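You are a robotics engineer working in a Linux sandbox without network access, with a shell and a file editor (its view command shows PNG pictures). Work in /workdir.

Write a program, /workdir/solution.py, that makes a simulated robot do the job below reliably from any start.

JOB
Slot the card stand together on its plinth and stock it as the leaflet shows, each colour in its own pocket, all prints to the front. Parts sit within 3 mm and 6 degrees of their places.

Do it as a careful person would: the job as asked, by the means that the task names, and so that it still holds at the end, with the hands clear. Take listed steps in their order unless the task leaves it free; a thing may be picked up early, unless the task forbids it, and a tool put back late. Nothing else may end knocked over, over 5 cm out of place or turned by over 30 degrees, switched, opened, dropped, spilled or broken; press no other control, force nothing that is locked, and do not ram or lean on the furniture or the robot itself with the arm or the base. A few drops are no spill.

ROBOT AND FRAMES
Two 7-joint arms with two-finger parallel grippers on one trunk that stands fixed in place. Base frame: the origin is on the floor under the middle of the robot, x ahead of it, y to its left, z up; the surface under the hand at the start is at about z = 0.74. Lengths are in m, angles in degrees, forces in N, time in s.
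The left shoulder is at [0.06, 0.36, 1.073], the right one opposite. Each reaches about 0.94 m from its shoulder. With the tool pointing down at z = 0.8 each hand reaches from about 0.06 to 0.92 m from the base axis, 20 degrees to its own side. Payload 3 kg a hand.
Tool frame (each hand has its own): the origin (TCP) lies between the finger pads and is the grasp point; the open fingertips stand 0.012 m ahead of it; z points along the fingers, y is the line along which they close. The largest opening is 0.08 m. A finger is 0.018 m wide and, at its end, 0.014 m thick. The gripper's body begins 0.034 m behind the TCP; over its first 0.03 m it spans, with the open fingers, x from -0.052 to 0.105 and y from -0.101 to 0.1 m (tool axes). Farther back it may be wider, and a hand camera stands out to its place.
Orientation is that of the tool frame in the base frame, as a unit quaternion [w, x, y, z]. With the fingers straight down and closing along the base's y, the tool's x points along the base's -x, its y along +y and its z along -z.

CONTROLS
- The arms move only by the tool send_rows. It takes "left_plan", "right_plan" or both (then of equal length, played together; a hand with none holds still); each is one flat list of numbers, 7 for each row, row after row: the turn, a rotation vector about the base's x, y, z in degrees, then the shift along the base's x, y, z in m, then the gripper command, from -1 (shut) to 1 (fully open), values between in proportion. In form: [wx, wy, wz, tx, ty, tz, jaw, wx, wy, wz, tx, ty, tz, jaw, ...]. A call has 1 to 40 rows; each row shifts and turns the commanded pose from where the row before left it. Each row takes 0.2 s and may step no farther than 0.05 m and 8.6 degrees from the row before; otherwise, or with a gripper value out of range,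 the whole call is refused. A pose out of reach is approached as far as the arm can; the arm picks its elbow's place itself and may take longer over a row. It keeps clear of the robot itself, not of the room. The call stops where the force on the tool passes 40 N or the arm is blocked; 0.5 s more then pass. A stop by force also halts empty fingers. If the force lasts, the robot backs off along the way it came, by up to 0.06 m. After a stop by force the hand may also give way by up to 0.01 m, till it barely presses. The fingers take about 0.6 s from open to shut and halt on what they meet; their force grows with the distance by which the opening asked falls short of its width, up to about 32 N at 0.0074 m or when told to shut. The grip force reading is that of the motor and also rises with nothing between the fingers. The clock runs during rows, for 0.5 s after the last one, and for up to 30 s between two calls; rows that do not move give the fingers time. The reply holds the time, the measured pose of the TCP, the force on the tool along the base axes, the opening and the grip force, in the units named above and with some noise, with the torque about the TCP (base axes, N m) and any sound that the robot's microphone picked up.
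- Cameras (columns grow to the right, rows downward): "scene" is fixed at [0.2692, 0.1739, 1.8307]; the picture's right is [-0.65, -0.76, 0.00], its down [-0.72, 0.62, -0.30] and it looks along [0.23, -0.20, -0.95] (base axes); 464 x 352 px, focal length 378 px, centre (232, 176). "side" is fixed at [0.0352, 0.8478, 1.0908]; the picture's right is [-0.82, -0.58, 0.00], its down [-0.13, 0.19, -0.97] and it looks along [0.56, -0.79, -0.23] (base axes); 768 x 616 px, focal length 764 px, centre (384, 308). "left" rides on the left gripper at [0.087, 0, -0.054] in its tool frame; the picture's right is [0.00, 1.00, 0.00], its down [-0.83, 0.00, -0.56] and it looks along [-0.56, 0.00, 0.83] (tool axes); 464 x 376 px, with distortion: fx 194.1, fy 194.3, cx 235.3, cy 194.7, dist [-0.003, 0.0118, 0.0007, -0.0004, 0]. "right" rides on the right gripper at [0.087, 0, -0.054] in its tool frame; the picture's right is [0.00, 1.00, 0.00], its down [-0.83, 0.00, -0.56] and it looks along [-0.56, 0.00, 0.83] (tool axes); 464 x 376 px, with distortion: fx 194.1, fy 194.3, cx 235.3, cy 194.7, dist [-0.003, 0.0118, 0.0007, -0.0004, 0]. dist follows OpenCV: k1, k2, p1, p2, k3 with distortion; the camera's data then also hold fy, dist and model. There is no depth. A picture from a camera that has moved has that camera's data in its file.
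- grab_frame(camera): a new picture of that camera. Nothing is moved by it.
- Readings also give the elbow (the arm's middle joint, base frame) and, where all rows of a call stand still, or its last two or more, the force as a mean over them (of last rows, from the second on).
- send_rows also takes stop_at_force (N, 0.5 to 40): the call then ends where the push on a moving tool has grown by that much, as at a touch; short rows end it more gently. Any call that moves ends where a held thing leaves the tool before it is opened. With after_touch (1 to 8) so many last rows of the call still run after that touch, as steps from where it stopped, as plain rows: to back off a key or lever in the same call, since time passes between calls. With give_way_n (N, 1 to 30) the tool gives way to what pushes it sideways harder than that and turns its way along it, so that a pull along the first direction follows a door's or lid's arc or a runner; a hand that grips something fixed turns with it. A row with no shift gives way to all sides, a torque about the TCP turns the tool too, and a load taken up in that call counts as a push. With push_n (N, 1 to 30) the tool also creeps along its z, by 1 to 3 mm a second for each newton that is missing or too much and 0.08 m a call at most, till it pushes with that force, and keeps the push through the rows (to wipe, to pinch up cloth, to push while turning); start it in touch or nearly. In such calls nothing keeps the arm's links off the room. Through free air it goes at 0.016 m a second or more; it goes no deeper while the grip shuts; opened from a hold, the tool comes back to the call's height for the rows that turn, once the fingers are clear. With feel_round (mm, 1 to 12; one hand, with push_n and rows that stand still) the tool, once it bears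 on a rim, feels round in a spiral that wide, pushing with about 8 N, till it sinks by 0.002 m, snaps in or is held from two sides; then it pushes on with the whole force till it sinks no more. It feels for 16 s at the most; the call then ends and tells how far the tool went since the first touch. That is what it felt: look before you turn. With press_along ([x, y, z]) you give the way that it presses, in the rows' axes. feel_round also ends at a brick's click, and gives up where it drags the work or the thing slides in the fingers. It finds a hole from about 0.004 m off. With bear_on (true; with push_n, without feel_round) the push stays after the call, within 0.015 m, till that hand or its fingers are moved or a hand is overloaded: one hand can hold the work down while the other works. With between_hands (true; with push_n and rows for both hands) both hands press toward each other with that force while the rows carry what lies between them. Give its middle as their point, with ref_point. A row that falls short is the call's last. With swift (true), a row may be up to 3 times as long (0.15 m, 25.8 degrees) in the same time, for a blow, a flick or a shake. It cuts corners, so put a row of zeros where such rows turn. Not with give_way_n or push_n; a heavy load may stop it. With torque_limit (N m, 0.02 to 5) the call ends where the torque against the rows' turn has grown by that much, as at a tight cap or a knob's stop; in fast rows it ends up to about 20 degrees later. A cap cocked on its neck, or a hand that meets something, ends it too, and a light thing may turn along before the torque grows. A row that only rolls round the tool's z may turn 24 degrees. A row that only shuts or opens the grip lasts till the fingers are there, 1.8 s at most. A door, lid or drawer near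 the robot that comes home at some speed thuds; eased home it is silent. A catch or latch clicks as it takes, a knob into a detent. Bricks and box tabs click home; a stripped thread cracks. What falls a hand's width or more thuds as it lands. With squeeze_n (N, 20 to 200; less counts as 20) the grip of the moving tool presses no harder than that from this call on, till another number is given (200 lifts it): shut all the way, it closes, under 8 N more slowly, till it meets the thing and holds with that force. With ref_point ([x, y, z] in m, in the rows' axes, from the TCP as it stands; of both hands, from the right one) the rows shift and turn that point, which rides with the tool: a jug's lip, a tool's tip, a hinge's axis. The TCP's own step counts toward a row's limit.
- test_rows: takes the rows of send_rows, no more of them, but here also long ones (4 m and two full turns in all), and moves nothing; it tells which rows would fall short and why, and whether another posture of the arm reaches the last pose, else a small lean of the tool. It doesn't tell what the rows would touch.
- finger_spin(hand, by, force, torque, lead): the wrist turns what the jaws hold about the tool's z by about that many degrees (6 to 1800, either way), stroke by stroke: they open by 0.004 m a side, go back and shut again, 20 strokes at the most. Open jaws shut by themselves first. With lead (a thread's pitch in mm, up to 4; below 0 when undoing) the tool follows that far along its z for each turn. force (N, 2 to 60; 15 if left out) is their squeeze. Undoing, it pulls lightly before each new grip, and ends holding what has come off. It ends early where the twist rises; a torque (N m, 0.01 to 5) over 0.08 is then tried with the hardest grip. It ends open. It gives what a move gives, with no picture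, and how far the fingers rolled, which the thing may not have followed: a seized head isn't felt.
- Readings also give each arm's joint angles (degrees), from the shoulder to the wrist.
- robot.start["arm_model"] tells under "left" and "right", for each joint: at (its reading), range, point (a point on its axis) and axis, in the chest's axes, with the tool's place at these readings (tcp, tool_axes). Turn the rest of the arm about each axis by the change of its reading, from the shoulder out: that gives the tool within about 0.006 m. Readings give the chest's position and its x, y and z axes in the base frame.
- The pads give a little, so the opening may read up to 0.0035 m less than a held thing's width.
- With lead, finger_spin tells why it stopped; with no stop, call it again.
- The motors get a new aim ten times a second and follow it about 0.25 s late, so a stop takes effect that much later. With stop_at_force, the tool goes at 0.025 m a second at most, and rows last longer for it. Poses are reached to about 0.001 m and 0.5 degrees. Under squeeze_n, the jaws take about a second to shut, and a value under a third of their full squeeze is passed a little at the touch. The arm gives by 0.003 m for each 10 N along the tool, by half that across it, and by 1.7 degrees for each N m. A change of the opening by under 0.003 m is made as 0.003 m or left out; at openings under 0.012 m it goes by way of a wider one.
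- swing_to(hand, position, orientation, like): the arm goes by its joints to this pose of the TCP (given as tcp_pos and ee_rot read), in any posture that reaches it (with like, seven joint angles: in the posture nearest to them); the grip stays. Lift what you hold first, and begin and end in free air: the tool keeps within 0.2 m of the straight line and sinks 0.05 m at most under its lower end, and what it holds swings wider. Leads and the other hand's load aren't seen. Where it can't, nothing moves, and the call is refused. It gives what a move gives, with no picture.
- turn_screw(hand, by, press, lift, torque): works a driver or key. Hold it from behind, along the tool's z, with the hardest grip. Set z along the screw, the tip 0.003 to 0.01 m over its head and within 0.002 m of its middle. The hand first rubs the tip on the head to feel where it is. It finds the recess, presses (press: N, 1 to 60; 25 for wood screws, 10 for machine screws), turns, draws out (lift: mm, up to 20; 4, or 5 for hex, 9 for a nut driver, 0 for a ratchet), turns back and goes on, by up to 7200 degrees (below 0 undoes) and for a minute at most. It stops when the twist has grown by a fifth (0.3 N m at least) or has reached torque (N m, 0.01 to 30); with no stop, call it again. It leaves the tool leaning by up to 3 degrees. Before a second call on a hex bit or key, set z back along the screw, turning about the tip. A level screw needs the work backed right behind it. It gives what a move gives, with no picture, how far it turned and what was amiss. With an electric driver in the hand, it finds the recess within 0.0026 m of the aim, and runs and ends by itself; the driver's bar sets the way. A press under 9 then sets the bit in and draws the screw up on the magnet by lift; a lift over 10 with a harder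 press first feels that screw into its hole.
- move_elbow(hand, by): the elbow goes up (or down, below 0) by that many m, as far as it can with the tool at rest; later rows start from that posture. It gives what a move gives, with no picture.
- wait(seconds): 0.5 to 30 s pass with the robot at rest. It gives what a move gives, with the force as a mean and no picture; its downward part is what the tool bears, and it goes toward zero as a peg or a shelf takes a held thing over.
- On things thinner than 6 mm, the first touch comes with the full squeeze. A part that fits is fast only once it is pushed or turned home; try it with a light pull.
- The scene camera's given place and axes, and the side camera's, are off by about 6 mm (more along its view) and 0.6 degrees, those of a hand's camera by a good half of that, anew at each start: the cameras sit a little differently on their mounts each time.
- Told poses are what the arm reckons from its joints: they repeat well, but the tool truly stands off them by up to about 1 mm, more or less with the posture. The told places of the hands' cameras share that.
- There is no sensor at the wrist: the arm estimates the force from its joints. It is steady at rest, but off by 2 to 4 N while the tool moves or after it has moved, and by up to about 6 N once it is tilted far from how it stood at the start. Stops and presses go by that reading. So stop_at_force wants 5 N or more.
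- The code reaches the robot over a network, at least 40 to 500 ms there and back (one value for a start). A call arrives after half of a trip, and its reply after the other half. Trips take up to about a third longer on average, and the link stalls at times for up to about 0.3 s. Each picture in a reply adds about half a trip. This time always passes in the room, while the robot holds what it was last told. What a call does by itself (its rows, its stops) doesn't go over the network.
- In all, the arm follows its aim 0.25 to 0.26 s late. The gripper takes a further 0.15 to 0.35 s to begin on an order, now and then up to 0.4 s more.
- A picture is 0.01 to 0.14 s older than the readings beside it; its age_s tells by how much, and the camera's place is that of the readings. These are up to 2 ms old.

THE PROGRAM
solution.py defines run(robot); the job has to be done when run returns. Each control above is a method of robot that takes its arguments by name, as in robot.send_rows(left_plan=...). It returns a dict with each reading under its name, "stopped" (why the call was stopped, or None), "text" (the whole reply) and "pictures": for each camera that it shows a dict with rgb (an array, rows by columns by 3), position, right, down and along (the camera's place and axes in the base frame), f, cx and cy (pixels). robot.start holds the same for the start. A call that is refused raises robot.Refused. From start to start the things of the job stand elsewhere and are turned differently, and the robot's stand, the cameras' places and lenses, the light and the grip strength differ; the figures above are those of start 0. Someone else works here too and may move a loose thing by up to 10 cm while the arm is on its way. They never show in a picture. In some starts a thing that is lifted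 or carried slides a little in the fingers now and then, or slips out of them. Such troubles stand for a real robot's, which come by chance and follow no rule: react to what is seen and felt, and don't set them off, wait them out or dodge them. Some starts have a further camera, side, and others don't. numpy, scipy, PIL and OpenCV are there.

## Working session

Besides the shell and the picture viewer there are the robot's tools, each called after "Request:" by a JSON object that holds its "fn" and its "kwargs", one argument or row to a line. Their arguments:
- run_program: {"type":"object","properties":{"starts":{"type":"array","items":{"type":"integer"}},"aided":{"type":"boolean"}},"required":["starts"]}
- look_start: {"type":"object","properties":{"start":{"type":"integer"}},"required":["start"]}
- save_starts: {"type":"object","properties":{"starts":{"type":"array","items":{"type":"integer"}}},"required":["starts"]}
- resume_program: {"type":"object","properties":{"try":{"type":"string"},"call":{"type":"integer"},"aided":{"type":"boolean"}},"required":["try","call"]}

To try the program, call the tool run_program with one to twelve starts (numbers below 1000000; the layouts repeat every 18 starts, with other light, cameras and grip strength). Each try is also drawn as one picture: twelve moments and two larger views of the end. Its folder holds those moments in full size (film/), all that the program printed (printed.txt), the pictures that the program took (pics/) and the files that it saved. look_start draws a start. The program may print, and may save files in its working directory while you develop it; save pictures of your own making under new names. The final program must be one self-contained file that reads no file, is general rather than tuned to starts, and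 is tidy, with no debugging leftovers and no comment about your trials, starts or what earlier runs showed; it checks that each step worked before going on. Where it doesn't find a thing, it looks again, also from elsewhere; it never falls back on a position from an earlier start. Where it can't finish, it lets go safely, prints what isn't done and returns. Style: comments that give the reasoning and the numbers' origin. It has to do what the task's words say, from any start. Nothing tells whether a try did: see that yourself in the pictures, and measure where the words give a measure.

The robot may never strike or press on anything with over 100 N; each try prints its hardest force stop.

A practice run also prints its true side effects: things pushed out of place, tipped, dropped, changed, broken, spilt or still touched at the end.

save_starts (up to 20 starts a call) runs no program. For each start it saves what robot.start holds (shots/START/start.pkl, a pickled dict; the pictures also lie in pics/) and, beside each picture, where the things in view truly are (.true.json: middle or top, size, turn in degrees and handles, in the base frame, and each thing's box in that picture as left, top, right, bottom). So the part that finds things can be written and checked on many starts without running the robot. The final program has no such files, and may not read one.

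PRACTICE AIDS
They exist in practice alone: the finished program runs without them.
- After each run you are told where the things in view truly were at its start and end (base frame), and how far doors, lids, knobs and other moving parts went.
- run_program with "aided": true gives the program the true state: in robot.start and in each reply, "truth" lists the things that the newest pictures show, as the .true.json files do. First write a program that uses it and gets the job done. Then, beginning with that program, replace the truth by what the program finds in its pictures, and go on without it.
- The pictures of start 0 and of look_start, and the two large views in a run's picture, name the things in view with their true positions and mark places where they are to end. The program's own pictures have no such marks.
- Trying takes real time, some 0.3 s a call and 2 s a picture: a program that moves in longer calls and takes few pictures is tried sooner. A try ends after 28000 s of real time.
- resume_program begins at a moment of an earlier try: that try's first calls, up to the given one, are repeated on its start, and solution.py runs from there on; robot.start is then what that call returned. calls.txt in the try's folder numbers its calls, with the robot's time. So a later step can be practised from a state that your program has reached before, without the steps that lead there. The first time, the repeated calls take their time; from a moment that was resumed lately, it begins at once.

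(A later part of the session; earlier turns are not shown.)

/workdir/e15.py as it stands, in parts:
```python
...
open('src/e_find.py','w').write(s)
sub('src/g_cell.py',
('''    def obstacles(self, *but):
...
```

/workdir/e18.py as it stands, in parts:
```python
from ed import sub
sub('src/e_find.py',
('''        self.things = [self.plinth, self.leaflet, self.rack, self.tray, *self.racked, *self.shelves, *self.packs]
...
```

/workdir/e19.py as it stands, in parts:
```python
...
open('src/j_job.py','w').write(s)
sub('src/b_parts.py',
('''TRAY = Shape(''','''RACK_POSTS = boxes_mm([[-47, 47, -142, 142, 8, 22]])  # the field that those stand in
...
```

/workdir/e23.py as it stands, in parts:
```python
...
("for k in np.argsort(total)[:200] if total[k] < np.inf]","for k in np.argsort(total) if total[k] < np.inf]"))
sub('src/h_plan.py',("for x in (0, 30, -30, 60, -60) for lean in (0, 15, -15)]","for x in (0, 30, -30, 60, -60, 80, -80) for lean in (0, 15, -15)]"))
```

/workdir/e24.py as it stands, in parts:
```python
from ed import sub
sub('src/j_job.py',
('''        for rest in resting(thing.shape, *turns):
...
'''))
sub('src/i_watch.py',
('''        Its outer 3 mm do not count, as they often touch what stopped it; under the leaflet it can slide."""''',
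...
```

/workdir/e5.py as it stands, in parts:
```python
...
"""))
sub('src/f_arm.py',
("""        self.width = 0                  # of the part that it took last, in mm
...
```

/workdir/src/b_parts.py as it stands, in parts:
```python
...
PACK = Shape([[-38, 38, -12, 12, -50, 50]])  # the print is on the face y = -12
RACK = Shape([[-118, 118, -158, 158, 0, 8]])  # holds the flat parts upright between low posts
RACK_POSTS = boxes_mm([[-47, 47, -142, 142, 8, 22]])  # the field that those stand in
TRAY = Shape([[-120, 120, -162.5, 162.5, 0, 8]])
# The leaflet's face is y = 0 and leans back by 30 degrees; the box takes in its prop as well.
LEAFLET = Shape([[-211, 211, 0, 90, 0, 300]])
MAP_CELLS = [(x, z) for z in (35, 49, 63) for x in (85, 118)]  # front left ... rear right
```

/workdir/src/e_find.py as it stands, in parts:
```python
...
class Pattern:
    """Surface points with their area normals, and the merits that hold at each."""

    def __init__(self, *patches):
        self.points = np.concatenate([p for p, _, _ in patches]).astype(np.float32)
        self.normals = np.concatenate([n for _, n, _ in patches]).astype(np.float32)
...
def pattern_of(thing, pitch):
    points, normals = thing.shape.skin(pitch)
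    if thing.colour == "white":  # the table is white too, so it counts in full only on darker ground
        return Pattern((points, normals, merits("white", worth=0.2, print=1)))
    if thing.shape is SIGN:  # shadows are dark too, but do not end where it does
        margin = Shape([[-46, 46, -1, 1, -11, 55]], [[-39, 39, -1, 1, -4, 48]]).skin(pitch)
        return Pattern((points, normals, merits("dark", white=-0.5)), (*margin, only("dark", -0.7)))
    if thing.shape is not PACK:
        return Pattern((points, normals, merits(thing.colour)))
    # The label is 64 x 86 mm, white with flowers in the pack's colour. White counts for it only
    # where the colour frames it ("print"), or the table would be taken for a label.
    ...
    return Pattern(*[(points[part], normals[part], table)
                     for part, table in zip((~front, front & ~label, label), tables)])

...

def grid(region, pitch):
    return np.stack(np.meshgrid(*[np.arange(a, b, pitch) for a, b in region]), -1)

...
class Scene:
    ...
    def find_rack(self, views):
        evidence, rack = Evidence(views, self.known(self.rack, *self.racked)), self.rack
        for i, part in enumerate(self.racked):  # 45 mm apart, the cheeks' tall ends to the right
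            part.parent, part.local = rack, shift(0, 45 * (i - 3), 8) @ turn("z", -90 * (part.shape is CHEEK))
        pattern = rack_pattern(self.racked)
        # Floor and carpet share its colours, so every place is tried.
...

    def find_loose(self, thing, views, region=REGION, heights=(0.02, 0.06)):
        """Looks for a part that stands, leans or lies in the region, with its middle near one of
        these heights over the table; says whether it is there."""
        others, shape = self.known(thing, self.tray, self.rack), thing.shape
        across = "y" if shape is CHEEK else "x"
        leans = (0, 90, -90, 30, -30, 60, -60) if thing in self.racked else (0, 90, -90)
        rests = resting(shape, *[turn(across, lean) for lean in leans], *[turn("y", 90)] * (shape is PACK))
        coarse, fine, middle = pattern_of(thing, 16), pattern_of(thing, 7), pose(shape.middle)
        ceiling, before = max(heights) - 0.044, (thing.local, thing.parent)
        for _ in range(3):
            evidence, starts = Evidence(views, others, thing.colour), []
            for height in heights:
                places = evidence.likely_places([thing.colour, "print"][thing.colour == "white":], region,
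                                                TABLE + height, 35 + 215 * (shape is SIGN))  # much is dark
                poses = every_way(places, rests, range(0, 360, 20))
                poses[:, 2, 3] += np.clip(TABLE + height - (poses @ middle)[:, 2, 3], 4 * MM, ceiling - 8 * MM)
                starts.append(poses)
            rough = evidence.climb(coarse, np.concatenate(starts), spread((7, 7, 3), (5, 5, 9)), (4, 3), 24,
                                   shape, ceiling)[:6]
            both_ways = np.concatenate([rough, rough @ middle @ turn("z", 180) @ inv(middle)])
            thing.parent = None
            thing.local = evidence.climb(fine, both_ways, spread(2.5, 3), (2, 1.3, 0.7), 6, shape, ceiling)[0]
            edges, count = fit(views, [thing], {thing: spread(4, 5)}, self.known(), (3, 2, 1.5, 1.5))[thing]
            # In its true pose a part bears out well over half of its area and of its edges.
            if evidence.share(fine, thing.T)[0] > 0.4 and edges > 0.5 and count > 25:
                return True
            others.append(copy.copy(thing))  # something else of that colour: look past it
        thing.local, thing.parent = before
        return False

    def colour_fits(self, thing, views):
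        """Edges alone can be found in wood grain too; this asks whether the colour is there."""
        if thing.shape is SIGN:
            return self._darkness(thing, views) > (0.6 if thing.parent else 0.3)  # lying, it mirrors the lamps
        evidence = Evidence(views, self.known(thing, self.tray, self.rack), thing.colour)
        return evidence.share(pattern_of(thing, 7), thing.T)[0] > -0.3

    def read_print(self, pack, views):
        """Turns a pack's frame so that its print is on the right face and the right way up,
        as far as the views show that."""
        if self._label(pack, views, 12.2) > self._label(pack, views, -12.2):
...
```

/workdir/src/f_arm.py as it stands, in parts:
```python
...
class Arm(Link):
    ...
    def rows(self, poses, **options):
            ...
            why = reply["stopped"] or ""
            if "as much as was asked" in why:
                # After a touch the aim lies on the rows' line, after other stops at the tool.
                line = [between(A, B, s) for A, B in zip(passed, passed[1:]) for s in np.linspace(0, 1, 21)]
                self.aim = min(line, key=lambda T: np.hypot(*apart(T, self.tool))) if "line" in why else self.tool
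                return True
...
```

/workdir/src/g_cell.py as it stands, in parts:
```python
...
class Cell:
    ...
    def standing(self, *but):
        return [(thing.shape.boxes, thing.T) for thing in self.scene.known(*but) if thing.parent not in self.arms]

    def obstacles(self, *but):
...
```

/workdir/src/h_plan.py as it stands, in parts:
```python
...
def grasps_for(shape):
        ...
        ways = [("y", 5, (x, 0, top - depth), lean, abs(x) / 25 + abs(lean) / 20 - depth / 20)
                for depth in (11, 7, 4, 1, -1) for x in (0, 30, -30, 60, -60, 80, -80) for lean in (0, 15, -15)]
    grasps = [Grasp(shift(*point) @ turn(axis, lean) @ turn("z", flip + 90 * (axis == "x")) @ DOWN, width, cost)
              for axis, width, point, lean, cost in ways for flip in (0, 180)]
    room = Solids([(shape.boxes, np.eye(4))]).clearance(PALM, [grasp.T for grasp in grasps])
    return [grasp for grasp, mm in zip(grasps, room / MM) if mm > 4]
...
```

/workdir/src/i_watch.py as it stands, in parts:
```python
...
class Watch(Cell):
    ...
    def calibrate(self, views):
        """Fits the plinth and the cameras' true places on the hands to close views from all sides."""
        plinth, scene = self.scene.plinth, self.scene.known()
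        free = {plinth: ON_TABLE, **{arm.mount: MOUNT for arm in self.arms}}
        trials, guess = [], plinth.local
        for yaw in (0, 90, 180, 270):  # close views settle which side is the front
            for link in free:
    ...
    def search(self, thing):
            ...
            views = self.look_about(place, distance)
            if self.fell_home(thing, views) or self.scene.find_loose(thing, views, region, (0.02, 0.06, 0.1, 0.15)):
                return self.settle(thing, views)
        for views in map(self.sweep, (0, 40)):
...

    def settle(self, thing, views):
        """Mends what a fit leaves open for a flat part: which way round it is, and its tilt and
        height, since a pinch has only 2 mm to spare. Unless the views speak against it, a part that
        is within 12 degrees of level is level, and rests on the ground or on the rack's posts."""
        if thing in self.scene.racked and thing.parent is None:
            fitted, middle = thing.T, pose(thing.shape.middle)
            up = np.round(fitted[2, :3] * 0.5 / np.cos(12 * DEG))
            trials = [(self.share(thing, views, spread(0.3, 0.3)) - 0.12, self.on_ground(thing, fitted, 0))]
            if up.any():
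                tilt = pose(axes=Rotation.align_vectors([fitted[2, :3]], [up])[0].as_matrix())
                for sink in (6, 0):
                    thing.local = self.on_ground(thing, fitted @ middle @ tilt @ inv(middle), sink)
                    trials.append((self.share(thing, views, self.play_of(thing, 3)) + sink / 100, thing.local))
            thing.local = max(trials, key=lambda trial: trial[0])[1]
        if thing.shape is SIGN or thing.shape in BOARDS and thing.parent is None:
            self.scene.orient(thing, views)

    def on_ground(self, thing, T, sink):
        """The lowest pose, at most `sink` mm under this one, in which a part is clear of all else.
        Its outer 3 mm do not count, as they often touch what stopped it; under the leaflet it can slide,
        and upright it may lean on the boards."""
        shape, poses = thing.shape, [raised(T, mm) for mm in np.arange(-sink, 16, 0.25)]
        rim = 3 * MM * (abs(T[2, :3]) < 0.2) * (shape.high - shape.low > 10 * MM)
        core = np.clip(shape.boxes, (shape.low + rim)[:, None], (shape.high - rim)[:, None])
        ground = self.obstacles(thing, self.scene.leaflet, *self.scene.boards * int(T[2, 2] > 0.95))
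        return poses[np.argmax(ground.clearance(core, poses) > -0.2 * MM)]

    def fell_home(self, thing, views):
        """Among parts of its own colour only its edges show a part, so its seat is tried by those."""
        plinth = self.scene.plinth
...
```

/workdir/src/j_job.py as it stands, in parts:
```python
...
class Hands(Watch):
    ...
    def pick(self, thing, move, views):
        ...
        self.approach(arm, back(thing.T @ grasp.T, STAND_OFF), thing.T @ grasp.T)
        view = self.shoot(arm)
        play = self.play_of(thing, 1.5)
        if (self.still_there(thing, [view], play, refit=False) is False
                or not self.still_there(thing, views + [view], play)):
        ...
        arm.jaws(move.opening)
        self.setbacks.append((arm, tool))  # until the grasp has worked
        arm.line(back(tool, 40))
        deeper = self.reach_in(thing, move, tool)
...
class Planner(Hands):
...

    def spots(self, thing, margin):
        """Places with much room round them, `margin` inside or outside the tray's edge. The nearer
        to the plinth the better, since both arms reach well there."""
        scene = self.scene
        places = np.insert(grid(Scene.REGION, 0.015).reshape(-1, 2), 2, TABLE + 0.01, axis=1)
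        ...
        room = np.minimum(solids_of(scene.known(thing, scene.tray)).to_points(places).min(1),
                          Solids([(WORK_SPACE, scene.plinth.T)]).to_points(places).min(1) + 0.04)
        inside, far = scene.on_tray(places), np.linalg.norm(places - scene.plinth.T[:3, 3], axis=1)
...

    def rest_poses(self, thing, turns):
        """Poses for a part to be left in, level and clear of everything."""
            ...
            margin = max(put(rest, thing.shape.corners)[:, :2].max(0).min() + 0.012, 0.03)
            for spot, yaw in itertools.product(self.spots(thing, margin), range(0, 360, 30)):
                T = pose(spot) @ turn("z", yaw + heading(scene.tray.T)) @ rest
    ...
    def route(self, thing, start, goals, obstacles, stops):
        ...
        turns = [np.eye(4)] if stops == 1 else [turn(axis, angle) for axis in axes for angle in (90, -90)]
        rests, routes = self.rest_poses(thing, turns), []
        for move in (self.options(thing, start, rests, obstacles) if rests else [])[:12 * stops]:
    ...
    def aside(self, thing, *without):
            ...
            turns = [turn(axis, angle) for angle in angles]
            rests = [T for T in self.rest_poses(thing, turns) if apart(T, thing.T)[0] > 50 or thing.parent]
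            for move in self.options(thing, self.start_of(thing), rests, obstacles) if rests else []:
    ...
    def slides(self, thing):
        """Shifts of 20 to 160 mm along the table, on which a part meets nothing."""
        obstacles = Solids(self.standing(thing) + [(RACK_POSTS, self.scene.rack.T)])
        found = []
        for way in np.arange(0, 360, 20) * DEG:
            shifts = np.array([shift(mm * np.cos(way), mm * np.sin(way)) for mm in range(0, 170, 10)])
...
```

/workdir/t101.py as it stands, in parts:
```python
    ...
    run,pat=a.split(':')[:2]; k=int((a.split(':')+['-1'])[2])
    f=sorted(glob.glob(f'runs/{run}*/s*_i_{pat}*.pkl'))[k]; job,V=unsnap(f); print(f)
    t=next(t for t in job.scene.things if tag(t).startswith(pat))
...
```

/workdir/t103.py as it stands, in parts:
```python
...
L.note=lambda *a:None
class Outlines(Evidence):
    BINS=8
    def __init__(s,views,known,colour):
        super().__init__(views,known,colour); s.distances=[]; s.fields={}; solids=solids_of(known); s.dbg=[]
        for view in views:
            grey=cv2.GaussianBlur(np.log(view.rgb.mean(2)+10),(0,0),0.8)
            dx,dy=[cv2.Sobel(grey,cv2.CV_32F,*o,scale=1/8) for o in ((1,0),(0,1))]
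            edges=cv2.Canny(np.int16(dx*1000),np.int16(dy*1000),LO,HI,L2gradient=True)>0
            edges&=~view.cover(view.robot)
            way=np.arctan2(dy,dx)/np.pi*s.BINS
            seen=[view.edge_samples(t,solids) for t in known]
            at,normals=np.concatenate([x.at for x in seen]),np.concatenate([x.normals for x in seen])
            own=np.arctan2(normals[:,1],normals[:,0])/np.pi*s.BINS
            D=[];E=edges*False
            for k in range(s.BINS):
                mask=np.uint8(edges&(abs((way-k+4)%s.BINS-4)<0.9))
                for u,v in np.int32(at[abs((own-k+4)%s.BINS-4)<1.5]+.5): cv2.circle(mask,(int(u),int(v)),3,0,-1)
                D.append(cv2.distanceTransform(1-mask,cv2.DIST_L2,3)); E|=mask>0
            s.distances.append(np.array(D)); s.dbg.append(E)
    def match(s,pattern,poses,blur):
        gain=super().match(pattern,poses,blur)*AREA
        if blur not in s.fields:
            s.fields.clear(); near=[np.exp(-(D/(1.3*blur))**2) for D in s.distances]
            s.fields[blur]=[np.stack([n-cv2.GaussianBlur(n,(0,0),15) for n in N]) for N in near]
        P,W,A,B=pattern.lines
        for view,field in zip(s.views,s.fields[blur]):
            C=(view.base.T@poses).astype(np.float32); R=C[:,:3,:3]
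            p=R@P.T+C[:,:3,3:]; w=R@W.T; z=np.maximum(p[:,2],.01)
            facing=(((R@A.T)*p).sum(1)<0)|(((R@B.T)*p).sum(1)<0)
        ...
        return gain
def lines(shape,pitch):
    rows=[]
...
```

View /workdir/v/a.png

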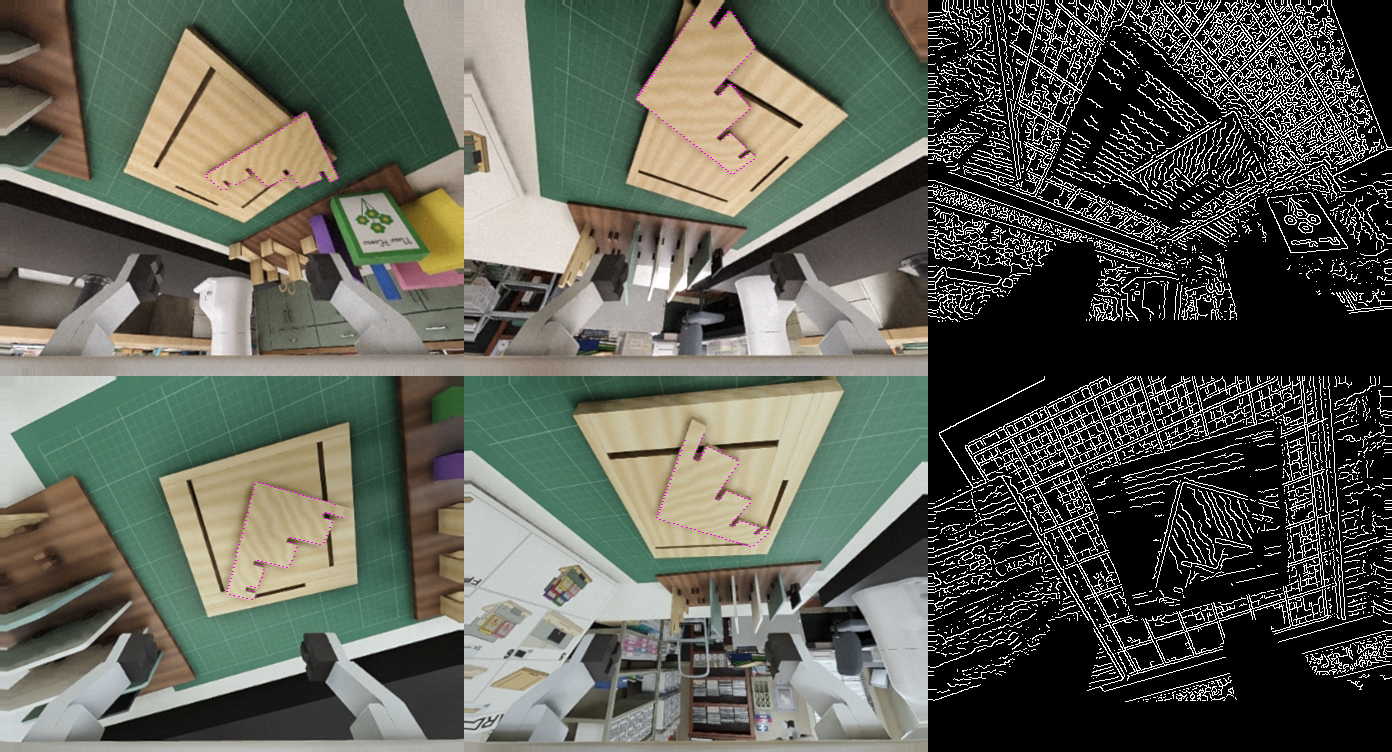

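```bash
cd /workdir && cat > e25.py <<'E'
from ed import *
sub('src/e_find.py',
('''    """Surface points with their area normals, and the merits that hold at each."""

    def __init__(self, *patches):
''','''    """Surface points with their area normals, and the merits that hold at each. `strokes` cut edges
    into bits: their middles, their runs and the normals of the two faces that meet there."""

    def __init__(self, *patches, strokes=None):
        self.strokes = strokes
'''),
('''    points, normals = thing.shape.skin(pitch)
    if thing.colour == "white":  # the table is white too, so it counts in full only on darker ground
        return Pattern((points, normals, merits("white", worth=0.2, print=1)))
''','''    points, normals = thing.shape.skin(pitch)
    strokes = np.float32([(a + (b - a) * (i + 0.5) / count, (b - a) / count, *faces)
                          for a, b, *faces in thing.shape.edges
                          for count in [round(np.linalg.norm(b - a) / (pitch * MM))] for i in range(count)])
    if thing.colour == "white":  # the table is white too, so it counts in full only on darker ground
        return Pattern((points, normals, merits("white", worth=0.2, print=1)), strokes=strokes)
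'''),
('''(*margin, only("dark", -0.7)))''','''(*margin, only("dark", -0.7)), strokes=strokes)'''),
('''        return Pattern((points, normals, merits(thing.colour)))
''','''        return Pattern((points, normals, merits(thing.colour)), strokes=strokes)
'''),
('''zip((~front, front & ~label, label), tables)])''','''zip((~front, front & ~label, label), tables)], strokes=strokes)'''),
('''def grid(region, pitch):
''','''class Outlines(Evidence):
    """Evidence for a part on ground of its own colour: edges that nothing known accounts for count too."""

    WAYS = 8  # directions that are told apart

    def __init__(self, views, known, colour):
        super().__init__(views, known, colour)
        self.distances, self.fields = [], {}
        for view in views:
            grey = cv2.GaussianBlur(np.log(view.rgb.mean(2) + 10), (0, 0), 0.8)
            dx, dy = [np.int16(125 * cv2.Sobel(grey, cv2.CV_32F, *order)) for order in ((1, 0), (0, 1))]
            # Wood grain stays under 3 % of brightness a pixel, the shade along a part's edge does not.
            edges = (cv2.Canny(dx, dy, 18, 30, L2gradient=True) > 0) & ~view.cover(view.robot)
            own = [view.edge_samples(thing, solids_of(known)) for thing in known]
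            at, normals = np.concatenate([s.at for s in own]), np.concatenate([s.normals for s in own])
            layers = []
            for way in np.arange(self.WAYS) * np.pi / self.WAYS:
                layer = np.uint8(edges & (abs(np.sin(np.arctan2(dy, dx) - way)) < 0.35))
                for u, v in at[abs(normals @ [np.cos(way), np.sin(way)]) > 0.8]:
                    cv2.circle(layer, (round(u), round(v)), 3, 0, -1)
                layers.append(cv2.distanceTransform(1 - layer, cv2.DIST_L2, 3))
            self.distances.append(layers)

    def match(self, pattern, poses, blur):
        """An edge that is borne out counts as a band 12 mm wide, less what is usual round there."""
        if blur not in self.fields:
            near = np.exp(-(np.array(self.distances) / (1.3 * blur)) ** 2)
            self.fields = {blur: near - [[cv2.GaussianBlur(layer, (0, 0), 15) for layer in layers] for layers in near]}
        gain = super().match(pattern, poses, blur)
        for view, field in zip(self.views, self.fields[blur]):
            C = (view.base.T @ poses).astype(np.float32)
            points, runs, *faces = C[:, :3, :3] @ pattern.strokes.transpose(1, 2, 0)[:, None]
            points += C[:, :3, 3:]
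            slope = points[:, :2] / np.maximum(points[:, 2:], 0.01)
            u, v = [(slope[:, a] * view.focal[a] + view.centre[a] + 0.5).astype(np.int32) for a in (0, 1)]
            du, dv = (runs[:, :2] - slope * runs[:, 2:]).transpose(1, 0, 2)
            way = np.round(np.arctan2(du, -dv) / np.pi * self.WAYS).astype(int) % self.WAYS
            seen = (u >= 0) & (u < view.size[0]) & (v >= 0) & (v < view.size[1]) & ((faces * points).sum(2) < 0).any(0)
            gain += (field[way, v * seen, u * seen] * seen * np.hypot(du, dv)).sum(1) * 12 * MM
        return gain


def grid(region, pitch):
'''),
('''    def find_loose(self, thing, views, region=REGION, heights=(0.02, 0.06)):
        """Looks for a part that stands, leans or lies in the region, with its middle near one of
        these heights over the table; says whether it is there."""
        others, shape = self.known(thing, self.tray, self.rack), thing.shape
        across = "y" if shape is CHEEK else "x"
        leans = (0, 90, -90, 30, -30, 60, -60) if thing in self.racked else (0, 90, -90)
        rests = resting(shape, *[turn(across, lean) for lean in leans], *[turn("y", 90)] * (shape is PACK))
        coarse, fine, middle = pattern_of(thing, 16), pattern_of(thing, 7), pose(shape.middle)
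        ceiling, before = max(heights) - 0.044, (thing.local, thing.parent)
        for _ in range(3):
            evidence, starts = Evidence(views, others, thing.colour), []
            for height in heights:
                places = evidence.likely_places([thing.colour, "print"][thing.colour == "white":], region,
                                                TABLE + height, 35 + 215 * (shape is SIGN))  # much is dark
                poses = every_way(places, rests, range(0, 360, 20))
                poses[:, 2, 3] += np.clip(TABLE + height - (poses @ middle)[:, 2, 3], 4 * MM, ceiling - 8 * MM)
                starts.append(poses)
            rough = evidence.climb(coarse, np.concatenate(starts), spread((7, 7, 3), (5, 5, 9)), (4, 3), 24,
                                   shape, ceiling)[:6]
            both_ways = np.concatenate([rough, rough @ middle @ turn("z", 180) @ inv(middle)])
            thing.parent = None
            thing.local = evidence.climb(fine, both_ways, spread(2.5, 3), (2, 1.3, 0.7), 6, shape, ceiling)[0]
            edges, count = fit(views, [thing], {thing: spread(4, 5)}, self.known(), (3, 2, 1.5, 1.5))[thing]
            # In its true pose a part bears out well over half of its area and of its edges.
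            if evidence.share(fine, thing.T)[0] > 0.4 and edges > 0.5 and count > 25:
                return True
            others.append(copy.copy(thing))  # something else of that colour: look past it
        thing.local, thing.parent = before
        return False
''','''    def find_loose(self, thing, views, region=REGION, heights=(0.02, 0.06)):
        """Looks for a part that stands, leans or lies in the region, with its middle near one of
        these heights over the table; says whether it is there."""
        others, before = self.known(thing, self.tray, self.rack), (thing.local, thing.parent)
        colours = [thing.colour, "print"][thing.colour == "white":]
        for _ in range(3):
            evidence = Evidence(views, others, thing.colour)
            places = [evidence.likely_places(colours, region, TABLE + height, 35 + 215 * (thing.shape is SIGN))
                      for height in heights]  # much is as dark as the sign
            edges = self._place(thing, evidence, places, (4, 3), 24)
            # In its true pose a part bears out well over half of its area and of its edges.
            if evidence.share(pattern_of(thing, 7), thing.T)[0] > 0.4 and edges > 0.5:
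                return True
            others.append(copy.copy(thing))  # something else of that colour: look past it
        thing.local, thing.parent = before
        return False

    def find_outline(self, thing, views, region, heights):
        """The same for a part that colour does not set off from what it has fallen on."""
        places = [Evidence(views, (), thing.colour).likely_places([thing.colour], region, TABLE + height, 250)
                  for height in heights]
        evidence = Outlines(views, self.known(thing, self.tray, self.rack), thing.colour)
        found = self._place(thing, evidence, places, (6, 4, 2.5), 150) > 0.7 and self.colour_fits(thing, views)
        if not found:
            thing.local = None
        return found

    def _place(self, thing, evidence, places, blurs, keep):
        """Gives a part the pose that matches best, from starts with its middle near the places, which
        come in sets of one height each. Returns the share of its edges that is then borne out."""
        shape, middle, starts = thing.shape, pose(thing.shape.middle), []
        leans = (0, 90, -90, 30, -30, 60, -60) if thing in self.racked else (0, 90, -90)
        rests = resting(shape, *[turn("y" if shape is CHEEK else "x", lean) for lean in leans],
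                        *[turn("y", 90)] * (shape is PACK))
        ceiling = places[-1][0, 2] - TABLE - 0.044
        for level in places:
            starts.append(every_way(level, rests, range(0, 360, 20)))
            starts[-1][:, 2, 3] += np.clip(level[0, 2] - (starts[-1] @ middle)[:, 2, 3], 4 * MM, ceiling - 8 * MM)
        rough = evidence.climb(pattern_of(thing, 16), np.concatenate(starts), spread((7, 7, 3), (5, 5, 9)), blurs, keep,
                               shape, ceiling)[:6]
        both_ways = np.concatenate([rough, rough @ middle @ turn("z", 180) @ inv(middle)])
        thing.parent, thing.local = None, evidence.climb(pattern_of(thing, 7), both_ways, spread(2.5, 3), (2, 1.3, 0.7),
                                                         6, shape, ceiling)[0]
        edges, count = fit(evidence.views, [thing], {thing: spread(4, 5)}, self.known(), (3, 2, 1.5, 1.5))[thing]
        beyond = self.table is not None and self.on_table(put(thing.T, [shape.middle]))[0] < -0.12
        return edges * (count > 25 and not beyond)
'''))
sub('src/i_watch.py',
('''            if self.fell_home(thing, views) or self.scene.find_loose(thing, views, region, (0.02, 0.06, 0.1, 0.15)):
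''','''            if self.fell_home(thing, views) or any(find(thing, views, region, (0.02, 0.06, 0.1, 0.15))
                                                   for find in (self.scene.find_loose, self.scene.find_outline)):
'''))
E
python e25.py && cat >> devlib.py <<'E'
_fo=Scene.find_outline
def fo(s,t,V,*a,**k):
    r=_fo(s,t,V,*a,**k); note('   FIND outline',t.name,r,(put(t.T,t.shape.middle)*1e3,t.T[2,:3]) if r else ''); return r
Scene.find_outline=fo
E
python build.py x11.py && cat > t104.py <<'E'
# outline search on all first 'about' snapshots: compare with the colour search
from offd import *
import time,sys
L.note=lambda *a:None
for f in sorted(sum([glob.glob(f'runs/{r}*/s*_about.pkl')[:0]+sorted(glob.glob(f'runs/{r}*/s*_about.pkl'))[:int(sys.argv[1])] for r in sys.argv[2:]],[])):
    job,V=unsnap(f); sc=job.scene
    lost=[t for t in sc.things if t.local is None]
    if not lost: continue
    t=lost[0]; place=put(t.last,t.shape.middle); reg=np.clip(place[:2,None]+[-.16,.16],*np.array(Scene.REGION).T[...,None]); H=(.02,.06,.1,.15)
    a=sc.find_loose(t,V,reg,H); A=t.T if a else None; t.local=None; t0=time.time()
    b=sc.find_outline(t,V,reg,H); dt=time.time()-t0
    sh=job.share(t,V,spread(.3,.3)) if b else 0
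    d=lambda T:(put(T,t.shape.middle)*1e3).round().astype(int)
    print(f[5:22],t.name[:8],d(A) if a else None,d(t.T) if b else None,t.T[2,:3].round(1) if b else '',round(sh,2),round(dt))
E
python t104.py 2 053_start88 053_start89; python t104.py 5 053_start9{0,1,2,3}
```

```text
053_start88/s0084 cheek 1 None [494 -76 759] [-1. -0. -0.] 0.91 4
053_start88/s0090 cheek 1 None [494 -76 759] [-1.  0.  0.] 0.97 4
053_start89/s0083 cheek 1 None [442 -35 757] [-1.  0. -0.] 0.9 4
053_start89/s0089 cheek 1 None [442 -34 756] [-1. -0. -0.] 0.85 4
053_start90/s0085 cheek 1 [591 369 786] [591 369 786] [-0.7 -0.   0.7] 0.86 4
053_start90/s0143 cheek 2 [585 295 796] [585 295 796] [-0.5 -0.   0.9] 0.92 4
053_start90/s0201 board 1 [448 249 762] [448 249 762] [-0.2 -1.   0.1] 0.9 5
053_start90/s0497 price si [388 416 750] [387 415 750] [-0. -1.  0.] 0.93 3
053_start90/s0577 price si [ 384 -311  750] [ 384 -311  750] [ 0. -1.  0.] 1.0 4
053_start91/s0087 cheek 1 [565 140 794] [565 140 794] [-0.6 -0.   0.8] 0.99 4
053_start91/s0143 cheek 2 [497  55 755] [497  55 755] [-1.  -0.   0.2] 0.92 4
053_start91/s0248 board 2 [483 141 793] [483 141 793] [0.2 0.5 0.8] 0.92 6
053_start91/s0267 board 2 [483 140 793] [485 140 793] [0.2 0.6 0.8] 0.81 5
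053_start91/s0299 board 2 [485 141 792] [485 141 793] [0.1 0.5 0.8] 0.78 5
053_start92/s0085 cheek 1 [691 218 750] [691 218 750] [ 1.  -0.1  0.1] 0.91 4
053_start92/s0110 cheek 1 [659 152 744] [659 152 744] [ 1.  0. -0.] 0.75 3
053_start92/s0197 cheek 2 [685 182 743] [686 182 743] [1. 0. 0.] 0.9 3
053_start92/s0262 cheek 2 [483 211 778] [493 194 790] [ 0.4 -0.   0.9] 0.92 3
053_start92/s0272 cheek 2 [493 194 790] [493 194 790] [ 0.4 -0.   0.9] 0.94 4
053_start93/s0131 cheek 1 [478 129 785] [478 129 785] [-0.8 -0.1  0.6] 0.98 3
053_start93/s0186 cheek 2 None [585  18 755] [-1.  -0.1 -0.1] 0.9 4
053_start93/s0192 cheek 2 [584  18 755] [585  17 754] [-1.  -0.1 -0.1] 0.93 4
053_start93/s0348 board 3 [444 261 793] None  0 4
```

```bash
cd /workdir && cat > e26.py <<'E'
from ed import *
sub('src/b_parts.py',
('''RACK = Shape([[-118, 118, -158, 158, 0, 8]])  # holds the flat parts upright between low posts
RACK_POSTS = boxes_mm([[-47, 47, -142, 142, 8, 22]])  # the field that those stand in
''','''RACK = Shape([[-118, 118, -158, 158, 0, 8]])
RACK_Y = range(-135, 136, 45)  # where it holds the flat parts upright, each between two pairs of posts
RACK_POSTS = boxes_mm([[x - 7, x + 7, y + a, y + a + 5.5, 8, 22] for y in RACK_Y for a in (-8.5, 3)
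                       for x in np.array([1, -1]) * (22 if y == RACK_Y[0] else 39.5)])
'''))
sub('src/e_find.py',
('''        for i, part in enumerate(self.racked):  # 45 mm apart, the cheeks' tall ends to the right
            part.parent, part.local = rack, shift(0, 45 * (i - 3), 8) @ turn("z", -90 * (part.shape is CHEEK))
''','''        for part, y in zip(self.racked, RACK_Y):  # the cheeks' tall ends are to the right
            part.parent, part.local = rack, shift(0, y, 8) @ turn("z", -90 * (part.shape is CHEEK))
'''))
sub('src/g_cell.py',
('''        return [(thing.shape.boxes, thing.T) for thing in self.scene.known(*but) if thing.parent not in self.arms]
''','''        return [(np.r_[RACK.boxes, RACK_POSTS] if thing.shape is RACK else thing.shape.boxes, thing.T)
                for thing in self.scene.known(*but) if thing.parent not in self.arms]
'''))
sub('src/i_watch.py',
('''            if self.fell_home(thing, views) or any(find(thing, views, region, (0.02, 0.06, 0.1, 0.15))
                                                   for find in (self.scene.find_loose, self.scene.find_outline)):
                return self.settle(thing, views)
''','''            if self.fell_home(thing, views):
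                return self.settle(thing, views)
            finds = [(self.share(thing, views, spread(0.3, 0.3)), thing.local)
                     for find in (self.scene.find_loose, self.scene.find_outline)
                     if find(thing, views, region, (0.02, 0.06, 0.1, 0.15))]
            if finds:
                thing.local = max(finds, key=lambda found: found[0])[1]
                return self.settle(thing, views)
'''),
('''            trials = [(self.share(thing, views, spread(0.3, 0.3)) - 0.12, self.on_ground(thing, fitted, 0))]
''','''            trials = [(self.share(thing, views, spread(0.3, 0.3)) - 0.12, self.on_ground(thing, fitted, 0, 2))]
'''),
('''inv(middle), sink)
''','''inv(middle), sink, 16)
'''),
('''    def on_ground(self, thing, T, sink):
        """The lowest pose, at most `sink` mm under this one, in which a part is clear of all else.
        Its outer 3 mm do not count, as they often touch what stopped it; under the leaflet it can slide,
        and upright it may lean on the boards."""
        shape, poses = thing.shape, [raised(T, mm) for mm in np.arange(-sink, 16, 0.25)]
''','''    def on_ground(self, thing, T, sink, rise):
        """The lowest pose, from `sink` mm under this one to `rise` over it, in which a part is clear of
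        all else. Its outer 3 mm do not count, as they often touch what stopped it; under the leaflet
        it can slide, and upright it may lean on the boards or stand between the rack's posts."""
        shape, poses = thing.shape, [raised(T, mm) for mm in np.arange(-sink, rise, 0.25)]
'''),
('''        ground = self.obstacles(thing, self.scene.leaflet, *self.scene.boards * int(T[2, 2] > 0.95))
''','''        scene = self.scene
        ground = (Solids([(TABLE_BOX, np.eye(4))] + [(base.shape.boxes, base.T) for base in (scene.rack, scene.tray, scene.plinth)])
                  if T[2, 2] > 0.95 else self.obstacles(thing, scene.leaflet))
'''))
sub('src/f_arm.py',
('''            if "as much as was asked" in why:
''','''            # On hard ground the jolt of a touch can pass the robot's own limit first.
            if "as much as was asked" in why or "passed its limit" in why and "stop_at_force" in options:
'''),
('''if "line" in why else self.tool''','''if "asked" in why and "line" in why else self.tool'''))
sub('src/h_plan.py',
('''for x in (0, 30, -30, 60, -60, 80, -80) for lean in (0, 15, -15)]
''','''for x in (0, 30, -30, 60, -60, 80, -80) for lean in (0, 15, -15)]
        ways += [("y", 5, (side * 91, 0, top - depth), side * lean, 4 + lean / 30)  # by a corner
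                 for depth in (7, 25) for side in (1, -1) for lean in (0, 20, 40, 55)]
'''))
sub('src/j_job.py',
('''        view = self.shoot(arm)
        play = self.play_of(thing, 1.5)
''','''        self.setbacks.append((arm, thing.T @ grasp.T))  # until the grasp has worked
        view = self.shoot(arm)
        play = self.play_of(thing, 1.5)
'''),
('''        self.setbacks.append((arm, tool))  # until the grasp has worked
        arm.line(back(tool, 40))''','''        arm.line(back(tool, 40))'''),
('''        obstacles = Solids(self.standing(thing) + [(RACK_POSTS, self.scene.rack.T)])
        found = []
''','''        obstacles, found = Solids(self.standing(thing)), []
'''),
('''    def spots(self, thing, margin):
        """Places with much room round them, `margin` inside or outside the tray's edge. The nearer
        to the plinth the better, since both arms reach well there."""
''','''    def spots(self, thing, margin, brief):
        """Places with much room round them, `margin` inside or outside the tray's edge. The nearer
        to the plinth the better, since both arms reach well there; but where the hands have to work
        a part may stay only for a `brief` stop."""
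'''),
('''.to_points(places).min(1) + 0.04)''','''.to_points(places).min(1) + 0.04 + brief)'''),
('''    def rest_poses(self, thing, turns):''','''    def rest_poses(self, thing, turns, brief):'''),
('''self.spots(thing, margin), range''','''self.spots(thing, margin, brief), range'''),
('''self.rest_poses(thing, turns), []''','''self.rest_poses(thing, turns, True), []'''),
('''self.rest_poses(thing, turns) if''','''self.rest_poses(thing, turns, False) if'''))
E
python e26.py; grep -n "line" runs/053_start90/log.txt | grep -m2 "asked" | cut -c60-330; python build.py x11.py; cat > t105.py <<'E'
from offd import *
import sys,time
L.note=lambda *a:None
for a in sys.argv[1:]:
    run,pat=a.split(':')[:2]; k=int((a.split(':')+['-1'])[2])
    f=sorted(glob.glob(f'runs/{run}*/s*_i_{pat}*.pkl'))[k]; job,V=unsnap(f)
    t=next(t for t in job.scene.things if tag(t).startswith(pat)); job.setbacks=[]
    if t.shape in BOARDS: t.local=None; job.scene.find_outline(t,V,t.last[:2,3:]+[-.15,.15],(.02,.06)) or job.scene.find_loose(t,V)
    job.share(t,V,spread(3,3)); job.settle(t,V); t0=time.time()
    try:
        m,mv=job.next_move(t,t.seat); r=(m.name,mv.arm.name,round(mv.cost,1),mv.grasp.width,(mv.grasp.T[:3,3]*1e3).round(),(m.T@mv.grasp.T)[:3,2],'goal',mv.goal[:3,3],mv.goal[2,:3])
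    except Trouble as e: r=e
    print(f[5:22],t.name,(put(t.T,t.shape.middle)*1e3).round(),t.T[2,:3],r,round(time.time()-t0))
E
python t105.py 053_start91:board2:1 053_start92:cheek2 053_start93:board4 053_start95:price 053_start90:price:0  053_start90:price:1
```

```text
  -103.6  822.3] F [-1.3, 0.4, 0.5] gap 45.9 stopped in row 13 (left hand): the force on the tool changed by as much as was asked; the commanded pose now lies on the row's line, as far along as t stopped in row 13 (left hand):the force on the tool changed by as much as w
  23.3 836.4] F [-0.2, -0.9, 1.7] gap 4.9 stopped in row 12 (left hand): the force on the tool changed by as much as was asked; the commanded pose now lies on the row's line, as far along as t stopped in row 12 (left hand):the force on the tool changed by as much as was 
053_start91/s0253 board 2 [483. 140. 793.] [-0.15 -0.51  0.85] ('board 2', 'left', np.float64(2.3), 5, array([30.,  0., 77.]), array([-0.5 ,  0.19, -0.85]), 'goal', array([ 0.52, -0.07,  0.76]), array([-0., -0.,  1.])) 1
053_start92/s0536 cheek 2 [488. 236. 755.] [ 1.  0. -0.] ('cheek 2', 'right', np.float64(6.1), 37.3, array([ 12., -30.,  19.]), array([ 0.,  0., -1.]), 'goal', array([ 0.51, -0.55,  0.74]), array([1., 0., 0.])) 3
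053_start93/s0561 board 4 [596. -53. 769.] [-0.27  0.96 -0.01] there is no way to grasp the board 4 0
053_start95/s0627 price sign [572. 396. 750.] [0. 1. 0.] ('price sign', 'left', 0, 0, array([ 6., 14., 17.]), array([ 0., -0., -1.]), 'goal', array([0.59, 0.44, 0.75]), array([0., 1., 0.])) 2
053_start90/s0474 price sign [382. 316. 768.] [ 0.01 -0.02  1.  ] ('price sign', 'left', np.float64(3.5), 70, array([ 0.,  0., 42.]), array([ 0.53,  0.16, -0.83]), 'goal', array([ 0.44, -0.04,  0.75]), array([-0., -0.,  1.])) 0
053_start90/s0501 price sign [388. 415. 751.] [-0.  1.  0.] ('price sign', 'left', np.float64(7.9), 70, array([ 0., 14., 28.]), array([ 0.48, -0.15, -0.87]), 'goal', array([0.38, 0.  , 0.74]), array([0., 0., 1.])) 1
```

```bash
cd /workdir && cat > e27.py <<'E'
from ed import *
import re
s=open('src/i_watch.py').read()
a=s.index('    def settle(self'); b=s.index('    def fell_home(')
s=s[:a]+'''    def settle(self, thing, views):
        """Mends what a fit leaves open for a flat part: which way round it is, and its tilt and
        height, since a pinch has only 2 mm to spare. Unless the views speak against it, a part that
        is within 12 degrees of level and within 5 mm of the ground rests level on that."""
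        if thing in self.scene.racked and thing.parent is None:
            fitted, middle = thing.T, pose(thing.shape.middle)
            to_beat, thing.local = self.share(thing, views, spread(0.3, 0.3)) - 0.15, None
            up = np.round(fitted[2, :3] * 0.5 / np.cos(12 * DEG))
            if up.any():
                tilt = pose(axes=Rotation.align_vectors([fitted[2, :3]], [up])[0].as_matrix())
                thing.local = self.on_ground(thing, fitted @ middle @ tilt @ inv(middle), 5)
            if thing.local is None or self.share(thing, views, self.play_of(thing, 3)) < to_beat:
                thing.local = fitted
        if thing.shape is SIGN or thing.shape in BOARDS and thing.parent is None:
            self.scene.orient(thing, views)

    def on_ground(self, thing, T, mm):
        """The pose, within so many mm over or under this one, in which a part just bears on something;
        or None. Its outer 3 mm do not count, as they often touch what stopped it; under the leaflet
        it can slide, and upright it may lean on the boards or stand between the rack's posts."""
        scene, shape, poses = self.scene, thing.shape, [raised(T, lift) for lift in np.arange(-mm, mm, 0.25)]
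        rim = 3 * MM * (abs(T[2, :3]) < 0.2) * (shape.high - shape.low > 10 * MM)
        core = np.clip(shape.boxes, (shape.low + rim)[:, None], (shape.high - rim)[:, None])
        bases = [(base.shape.boxes, base.T) for base in (scene.rack, scene.tray, scene.plinth)]
        ground = Solids([(TABLE_BOX, np.eye(4))] + bases) if T[2, 2] > 0.95 else self.obstacles(thing, scene.leaflet)
        first = np.argmax(ground.clearance(core, poses) > -0.2 * MM)
        return poses[first] if first else None

'''+s[b:]
open('src/i_watch.py','w').write(s)
E
python e27.py; python build.py x11.py; cat > t106.py <<'E'
# settle on all inspect snapshots of loose flat parts
from offd import *
import sys
L.note=lambda *a:None
seen=[]
for f in sorted(sum([glob.glob(f'runs/{r}*/s*_i_[cbp][hor][eai]*.pkl') for r in sys.argv[1:]],[])):
    job,V=unsnap(f); t=next(t for t in job.scene.things if f.endswith(tag(t)+'.pkl'))
    if t.parent is not None or t not in job.scene.racked: continue
    p=put(t.T,t.shape.middle)*1e3
    if any(r==f[5:16] and np.linalg.norm(p-q)<10 for r,q in seen): continue
    seen.append((f[5:16],p)); old=t.T
    job.share(t,V,spread(4,4)); s=job.share(t,V,spread(4,4)); F=t.T; job.settle(t,V); n=t.T; s2=job.share(t,V,spread(.01,.01))
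    z=lambda T:'%.1f %4.1f'%(put(T,t.shape.middle)[2]*1e3,np.degrees(np.arccos(min(abs(T[2,:3]).max(),1))))
    print(f[5:22],t.name[:7],'old',z(old),'fit',z(F),round(s,2),'new',z(n),round(s2,2))
E
python t106.py 053_start9
```

```text
053_start90/s0089 cheek 1 old 786.6 42.3 fit 786.4 42.4 0.87 new 786.4 42.4 0.87
053_start90/s0147 cheek 2 old 796.6 29.4 fit 796.6 29.4 0.92 new 796.6 29.4 0.92
053_start90/s0205 board 1 old 760.4 10.3 fit 760.4 10.3 0.96 new 760.4 10.3 0.96
053_start90/s0501 price s old 751.1  0.0 fit 750.9  1.0 0.94 new 750.9  0.0 0.92
053_start90/s0542 price s old 750.4  0.0 fit 749.7  0.9 0.94 new 750.4  0.0 0.93
053_start90/s0583 price s old 750.4  0.0 fit 750.1  1.1 0.94 new 750.3  0.0 0.94
053_start90/s0657 price s old 762.0  0.0 fit 761.6  0.5 0.98 new 761.8  0.0 0.96
053_start90/s0682 price s old 747.2 11.7 fit 747.3 16.2 0.88 new 747.3 16.2 0.88
053_start90/s0722 price s old 746.9 11.6 fit 746.8 13.4 0.99 new 746.8 13.4 0.99
053_start90/s0749 price s old 749.4 12.8 fit 748.2 12.7 0.85 new 748.2 12.7 0.84
053_start90/s0783 price s old 747.4 12.3 fit 747.4 12.5 0.95 new 747.4 12.5 0.96
053_start90/s0830 price s old 749.5 19.0 fit 747.9 19.0 0.83 new 747.9 19.0 0.83
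053_start90/s0848 price s old 750.5  0.0 fit 745.7 11.2 0.98 new 745.7 11.2 0.98
053_start90/s0908 price s old 742.4  0.0 fit 742.7  1.1 1.0 new 742.4  0.0 0.96
053_start91/s0091 cheek 1 old 793.5 35.7 fit 793.5 35.6 0.93 new 793.5 35.6 0.94
053_start91/s0153 cheek 2 old 755.5 13.7 fit 755.2 13.7 0.95 new 755.2 13.7 0.95
053_start91/s0253 board 2 old 811.7 35.3 fit 811.7 37.2 0.39 new 811.7 37.2 0.37
053_start92/s0089 cheek 1 old 744.1  0.0 fit 749.7  4.2 0.93 new 749.7  4.2 0.93
053_start92/s0114 cheek 1 old 742.4  0.0 fit 743.4  0.7 0.96 new 742.4  0.0 0.86
053_start92/s0141 cheek 1 old 802.4  9.7 fit 802.4  9.7 0.98 new 802.4  9.7 0.98
053_start92/s0201 cheek 2 old 742.3  0.0 fit 743.7  1.1 0.96 new 742.4  0.0 0.85
053_start92/s0229 cheek 2 old 742.4  0.0 fit 741.9  0.3 0.92 new 742.4  0.0 0.87
053_start92/s0276 cheek 2 old 789.9 25.8 fit 789.9 25.8 0.85 new 789.9 25.8 0.86
053_start92/s0304 cheek 2 old 737.4  0.0 fit 748.6  4.1 0.82 new 748.6  4.1 0.8
053_start92/s0320 cheek 2 old 731.4  0.0 fit 735.1  5.6 0.72 new 735.1  5.6 0.73
053_start92/s0344 cheek 2 old 750.6  0.0 fit 749.2  6.9 0.83 new 749.2  6.9 0.83
053_start92/s0380 cheek 2 old 748.9  2.5 fit 748.3  2.4 0.79 new 748.3  2.4 0.79
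053_start92/s0405 cheek 2 old 742.4  0.0 fit 742.3  0.3 0.98 new 742.5  0.0 0.99
053_start92/s0443 cheek 2 old 756.4  0.0 fit 762.4 11.8 0.69 new 762.4 11.8 0.68
053_start92/s0497 cheek 2 old 762.2 12.1 fit 762.4 12.3 0.62 new 762.4 12.3 0.63
053_start92/s0525 cheek 2 old 761.2 10.7 fit 761.2 10.7 0.83 new 761.2 10.7 0.84
053_start93/s0139 cheek 1 old 784.2 40.9 fit 784.2 41.0 0.92 new 784.2 41.0 0.92
053_start93/s0196 cheek 2 old 754.2  8.7 fit 754.2  8.7 0.97 new 754.2  8.7 0.97
053_start93/s0226 cheek 2 old 742.5  0.0 fit 742.8  0.2 0.91 new 742.3  0.0 0.92
053_start93/s0354 board 3 old 792.4  0.0 fit 792.7  3.5 0.94 new 792.2  0.0 0.65
053_start93/s0538 board 4 old 769.7 16.0 fit 769.7 16.0 0.99 new 769.7 16.0 0.98
053_start94/s0087 cheek 1 old 759.0  0.0 fit 758.4  0.4 0.93 new 758.9  0.0 0.95
053_start94/s0108 cheek 1 old 742.4  0.0 fit 742.6  0.3 0.94 new 742.3  0.0 0.93
053_start94/s0134 cheek 1 old 802.5 11.5 fit 802.0 11.5 0.98 new 802.0 11.5 0.98
053_start94/s0191 cheek 2 old 793.1 32.2 fit 793.1 32.2 0.97 new 793.1 32.2 0.97
053_start94/s0213 cheek 2 old 802.7  9.6 fit 801.9  9.6 0.97 new 801.9  9.6 0.97
053_start94/s0338 board 2 old 765.0 12.6 fit 764.8 12.6 1.0 new 764.8 12.6 1.0
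053_start94/s0384 board 3 old 784.0  0.0 fit 784.7  0.4 0.9 new 783.9  0.0 0.89
053_start94/s0418 board 4 old 789.6  0.0 fit 789.8  0.1 0.97 new 789.6  0.0 0.98
053_start94/s0582 price s old 742.4  0.0 fit 738.5  5.9 0.83 new 742.5  0.0 0.94
053_start94/s0596 price s old 742.4  0.0 fit 741.8  0.7 0.95 new 742.3  0.0 0.94
053_start94/s0630 price s old 750.4  0.0 fit 748.7  0.1 0.93 new 750.4  0.0 0.83
053_start95/s0086 cheek 1 old 746.7 10.6 fit 745.9 10.6 0.97 new 745.9 10.6 0.97
053_start95/s0115 cheek 1 old 742.4  0.0 fit 742.8  0.4 0.94 new 742.5  0.0 0.95
053_start95/s0143 cheek 1 old 802.4 10.2 fit 801.9 10.2 0.98 new 801.9 10.2 0.98
053_start95/s0198 cheek 2 old 758.9  0.0 fit 757.7 10.7 0.96 new 757.7 10.7 0.96
053_start95/s0261 board 1 old 779.5 20.5 fit 779.5 20.5 0.99 new 779.5 20.5 0.99
053_start95/s0526 price s old 755.2  0.0 fit 759.1  5.1 0.76 new 759.1  5.1 0.75
053_start95/s0572 price s old 750.4  0.0 fit 750.5  1.0 0.98 new 750.5  0.0 0.99
```

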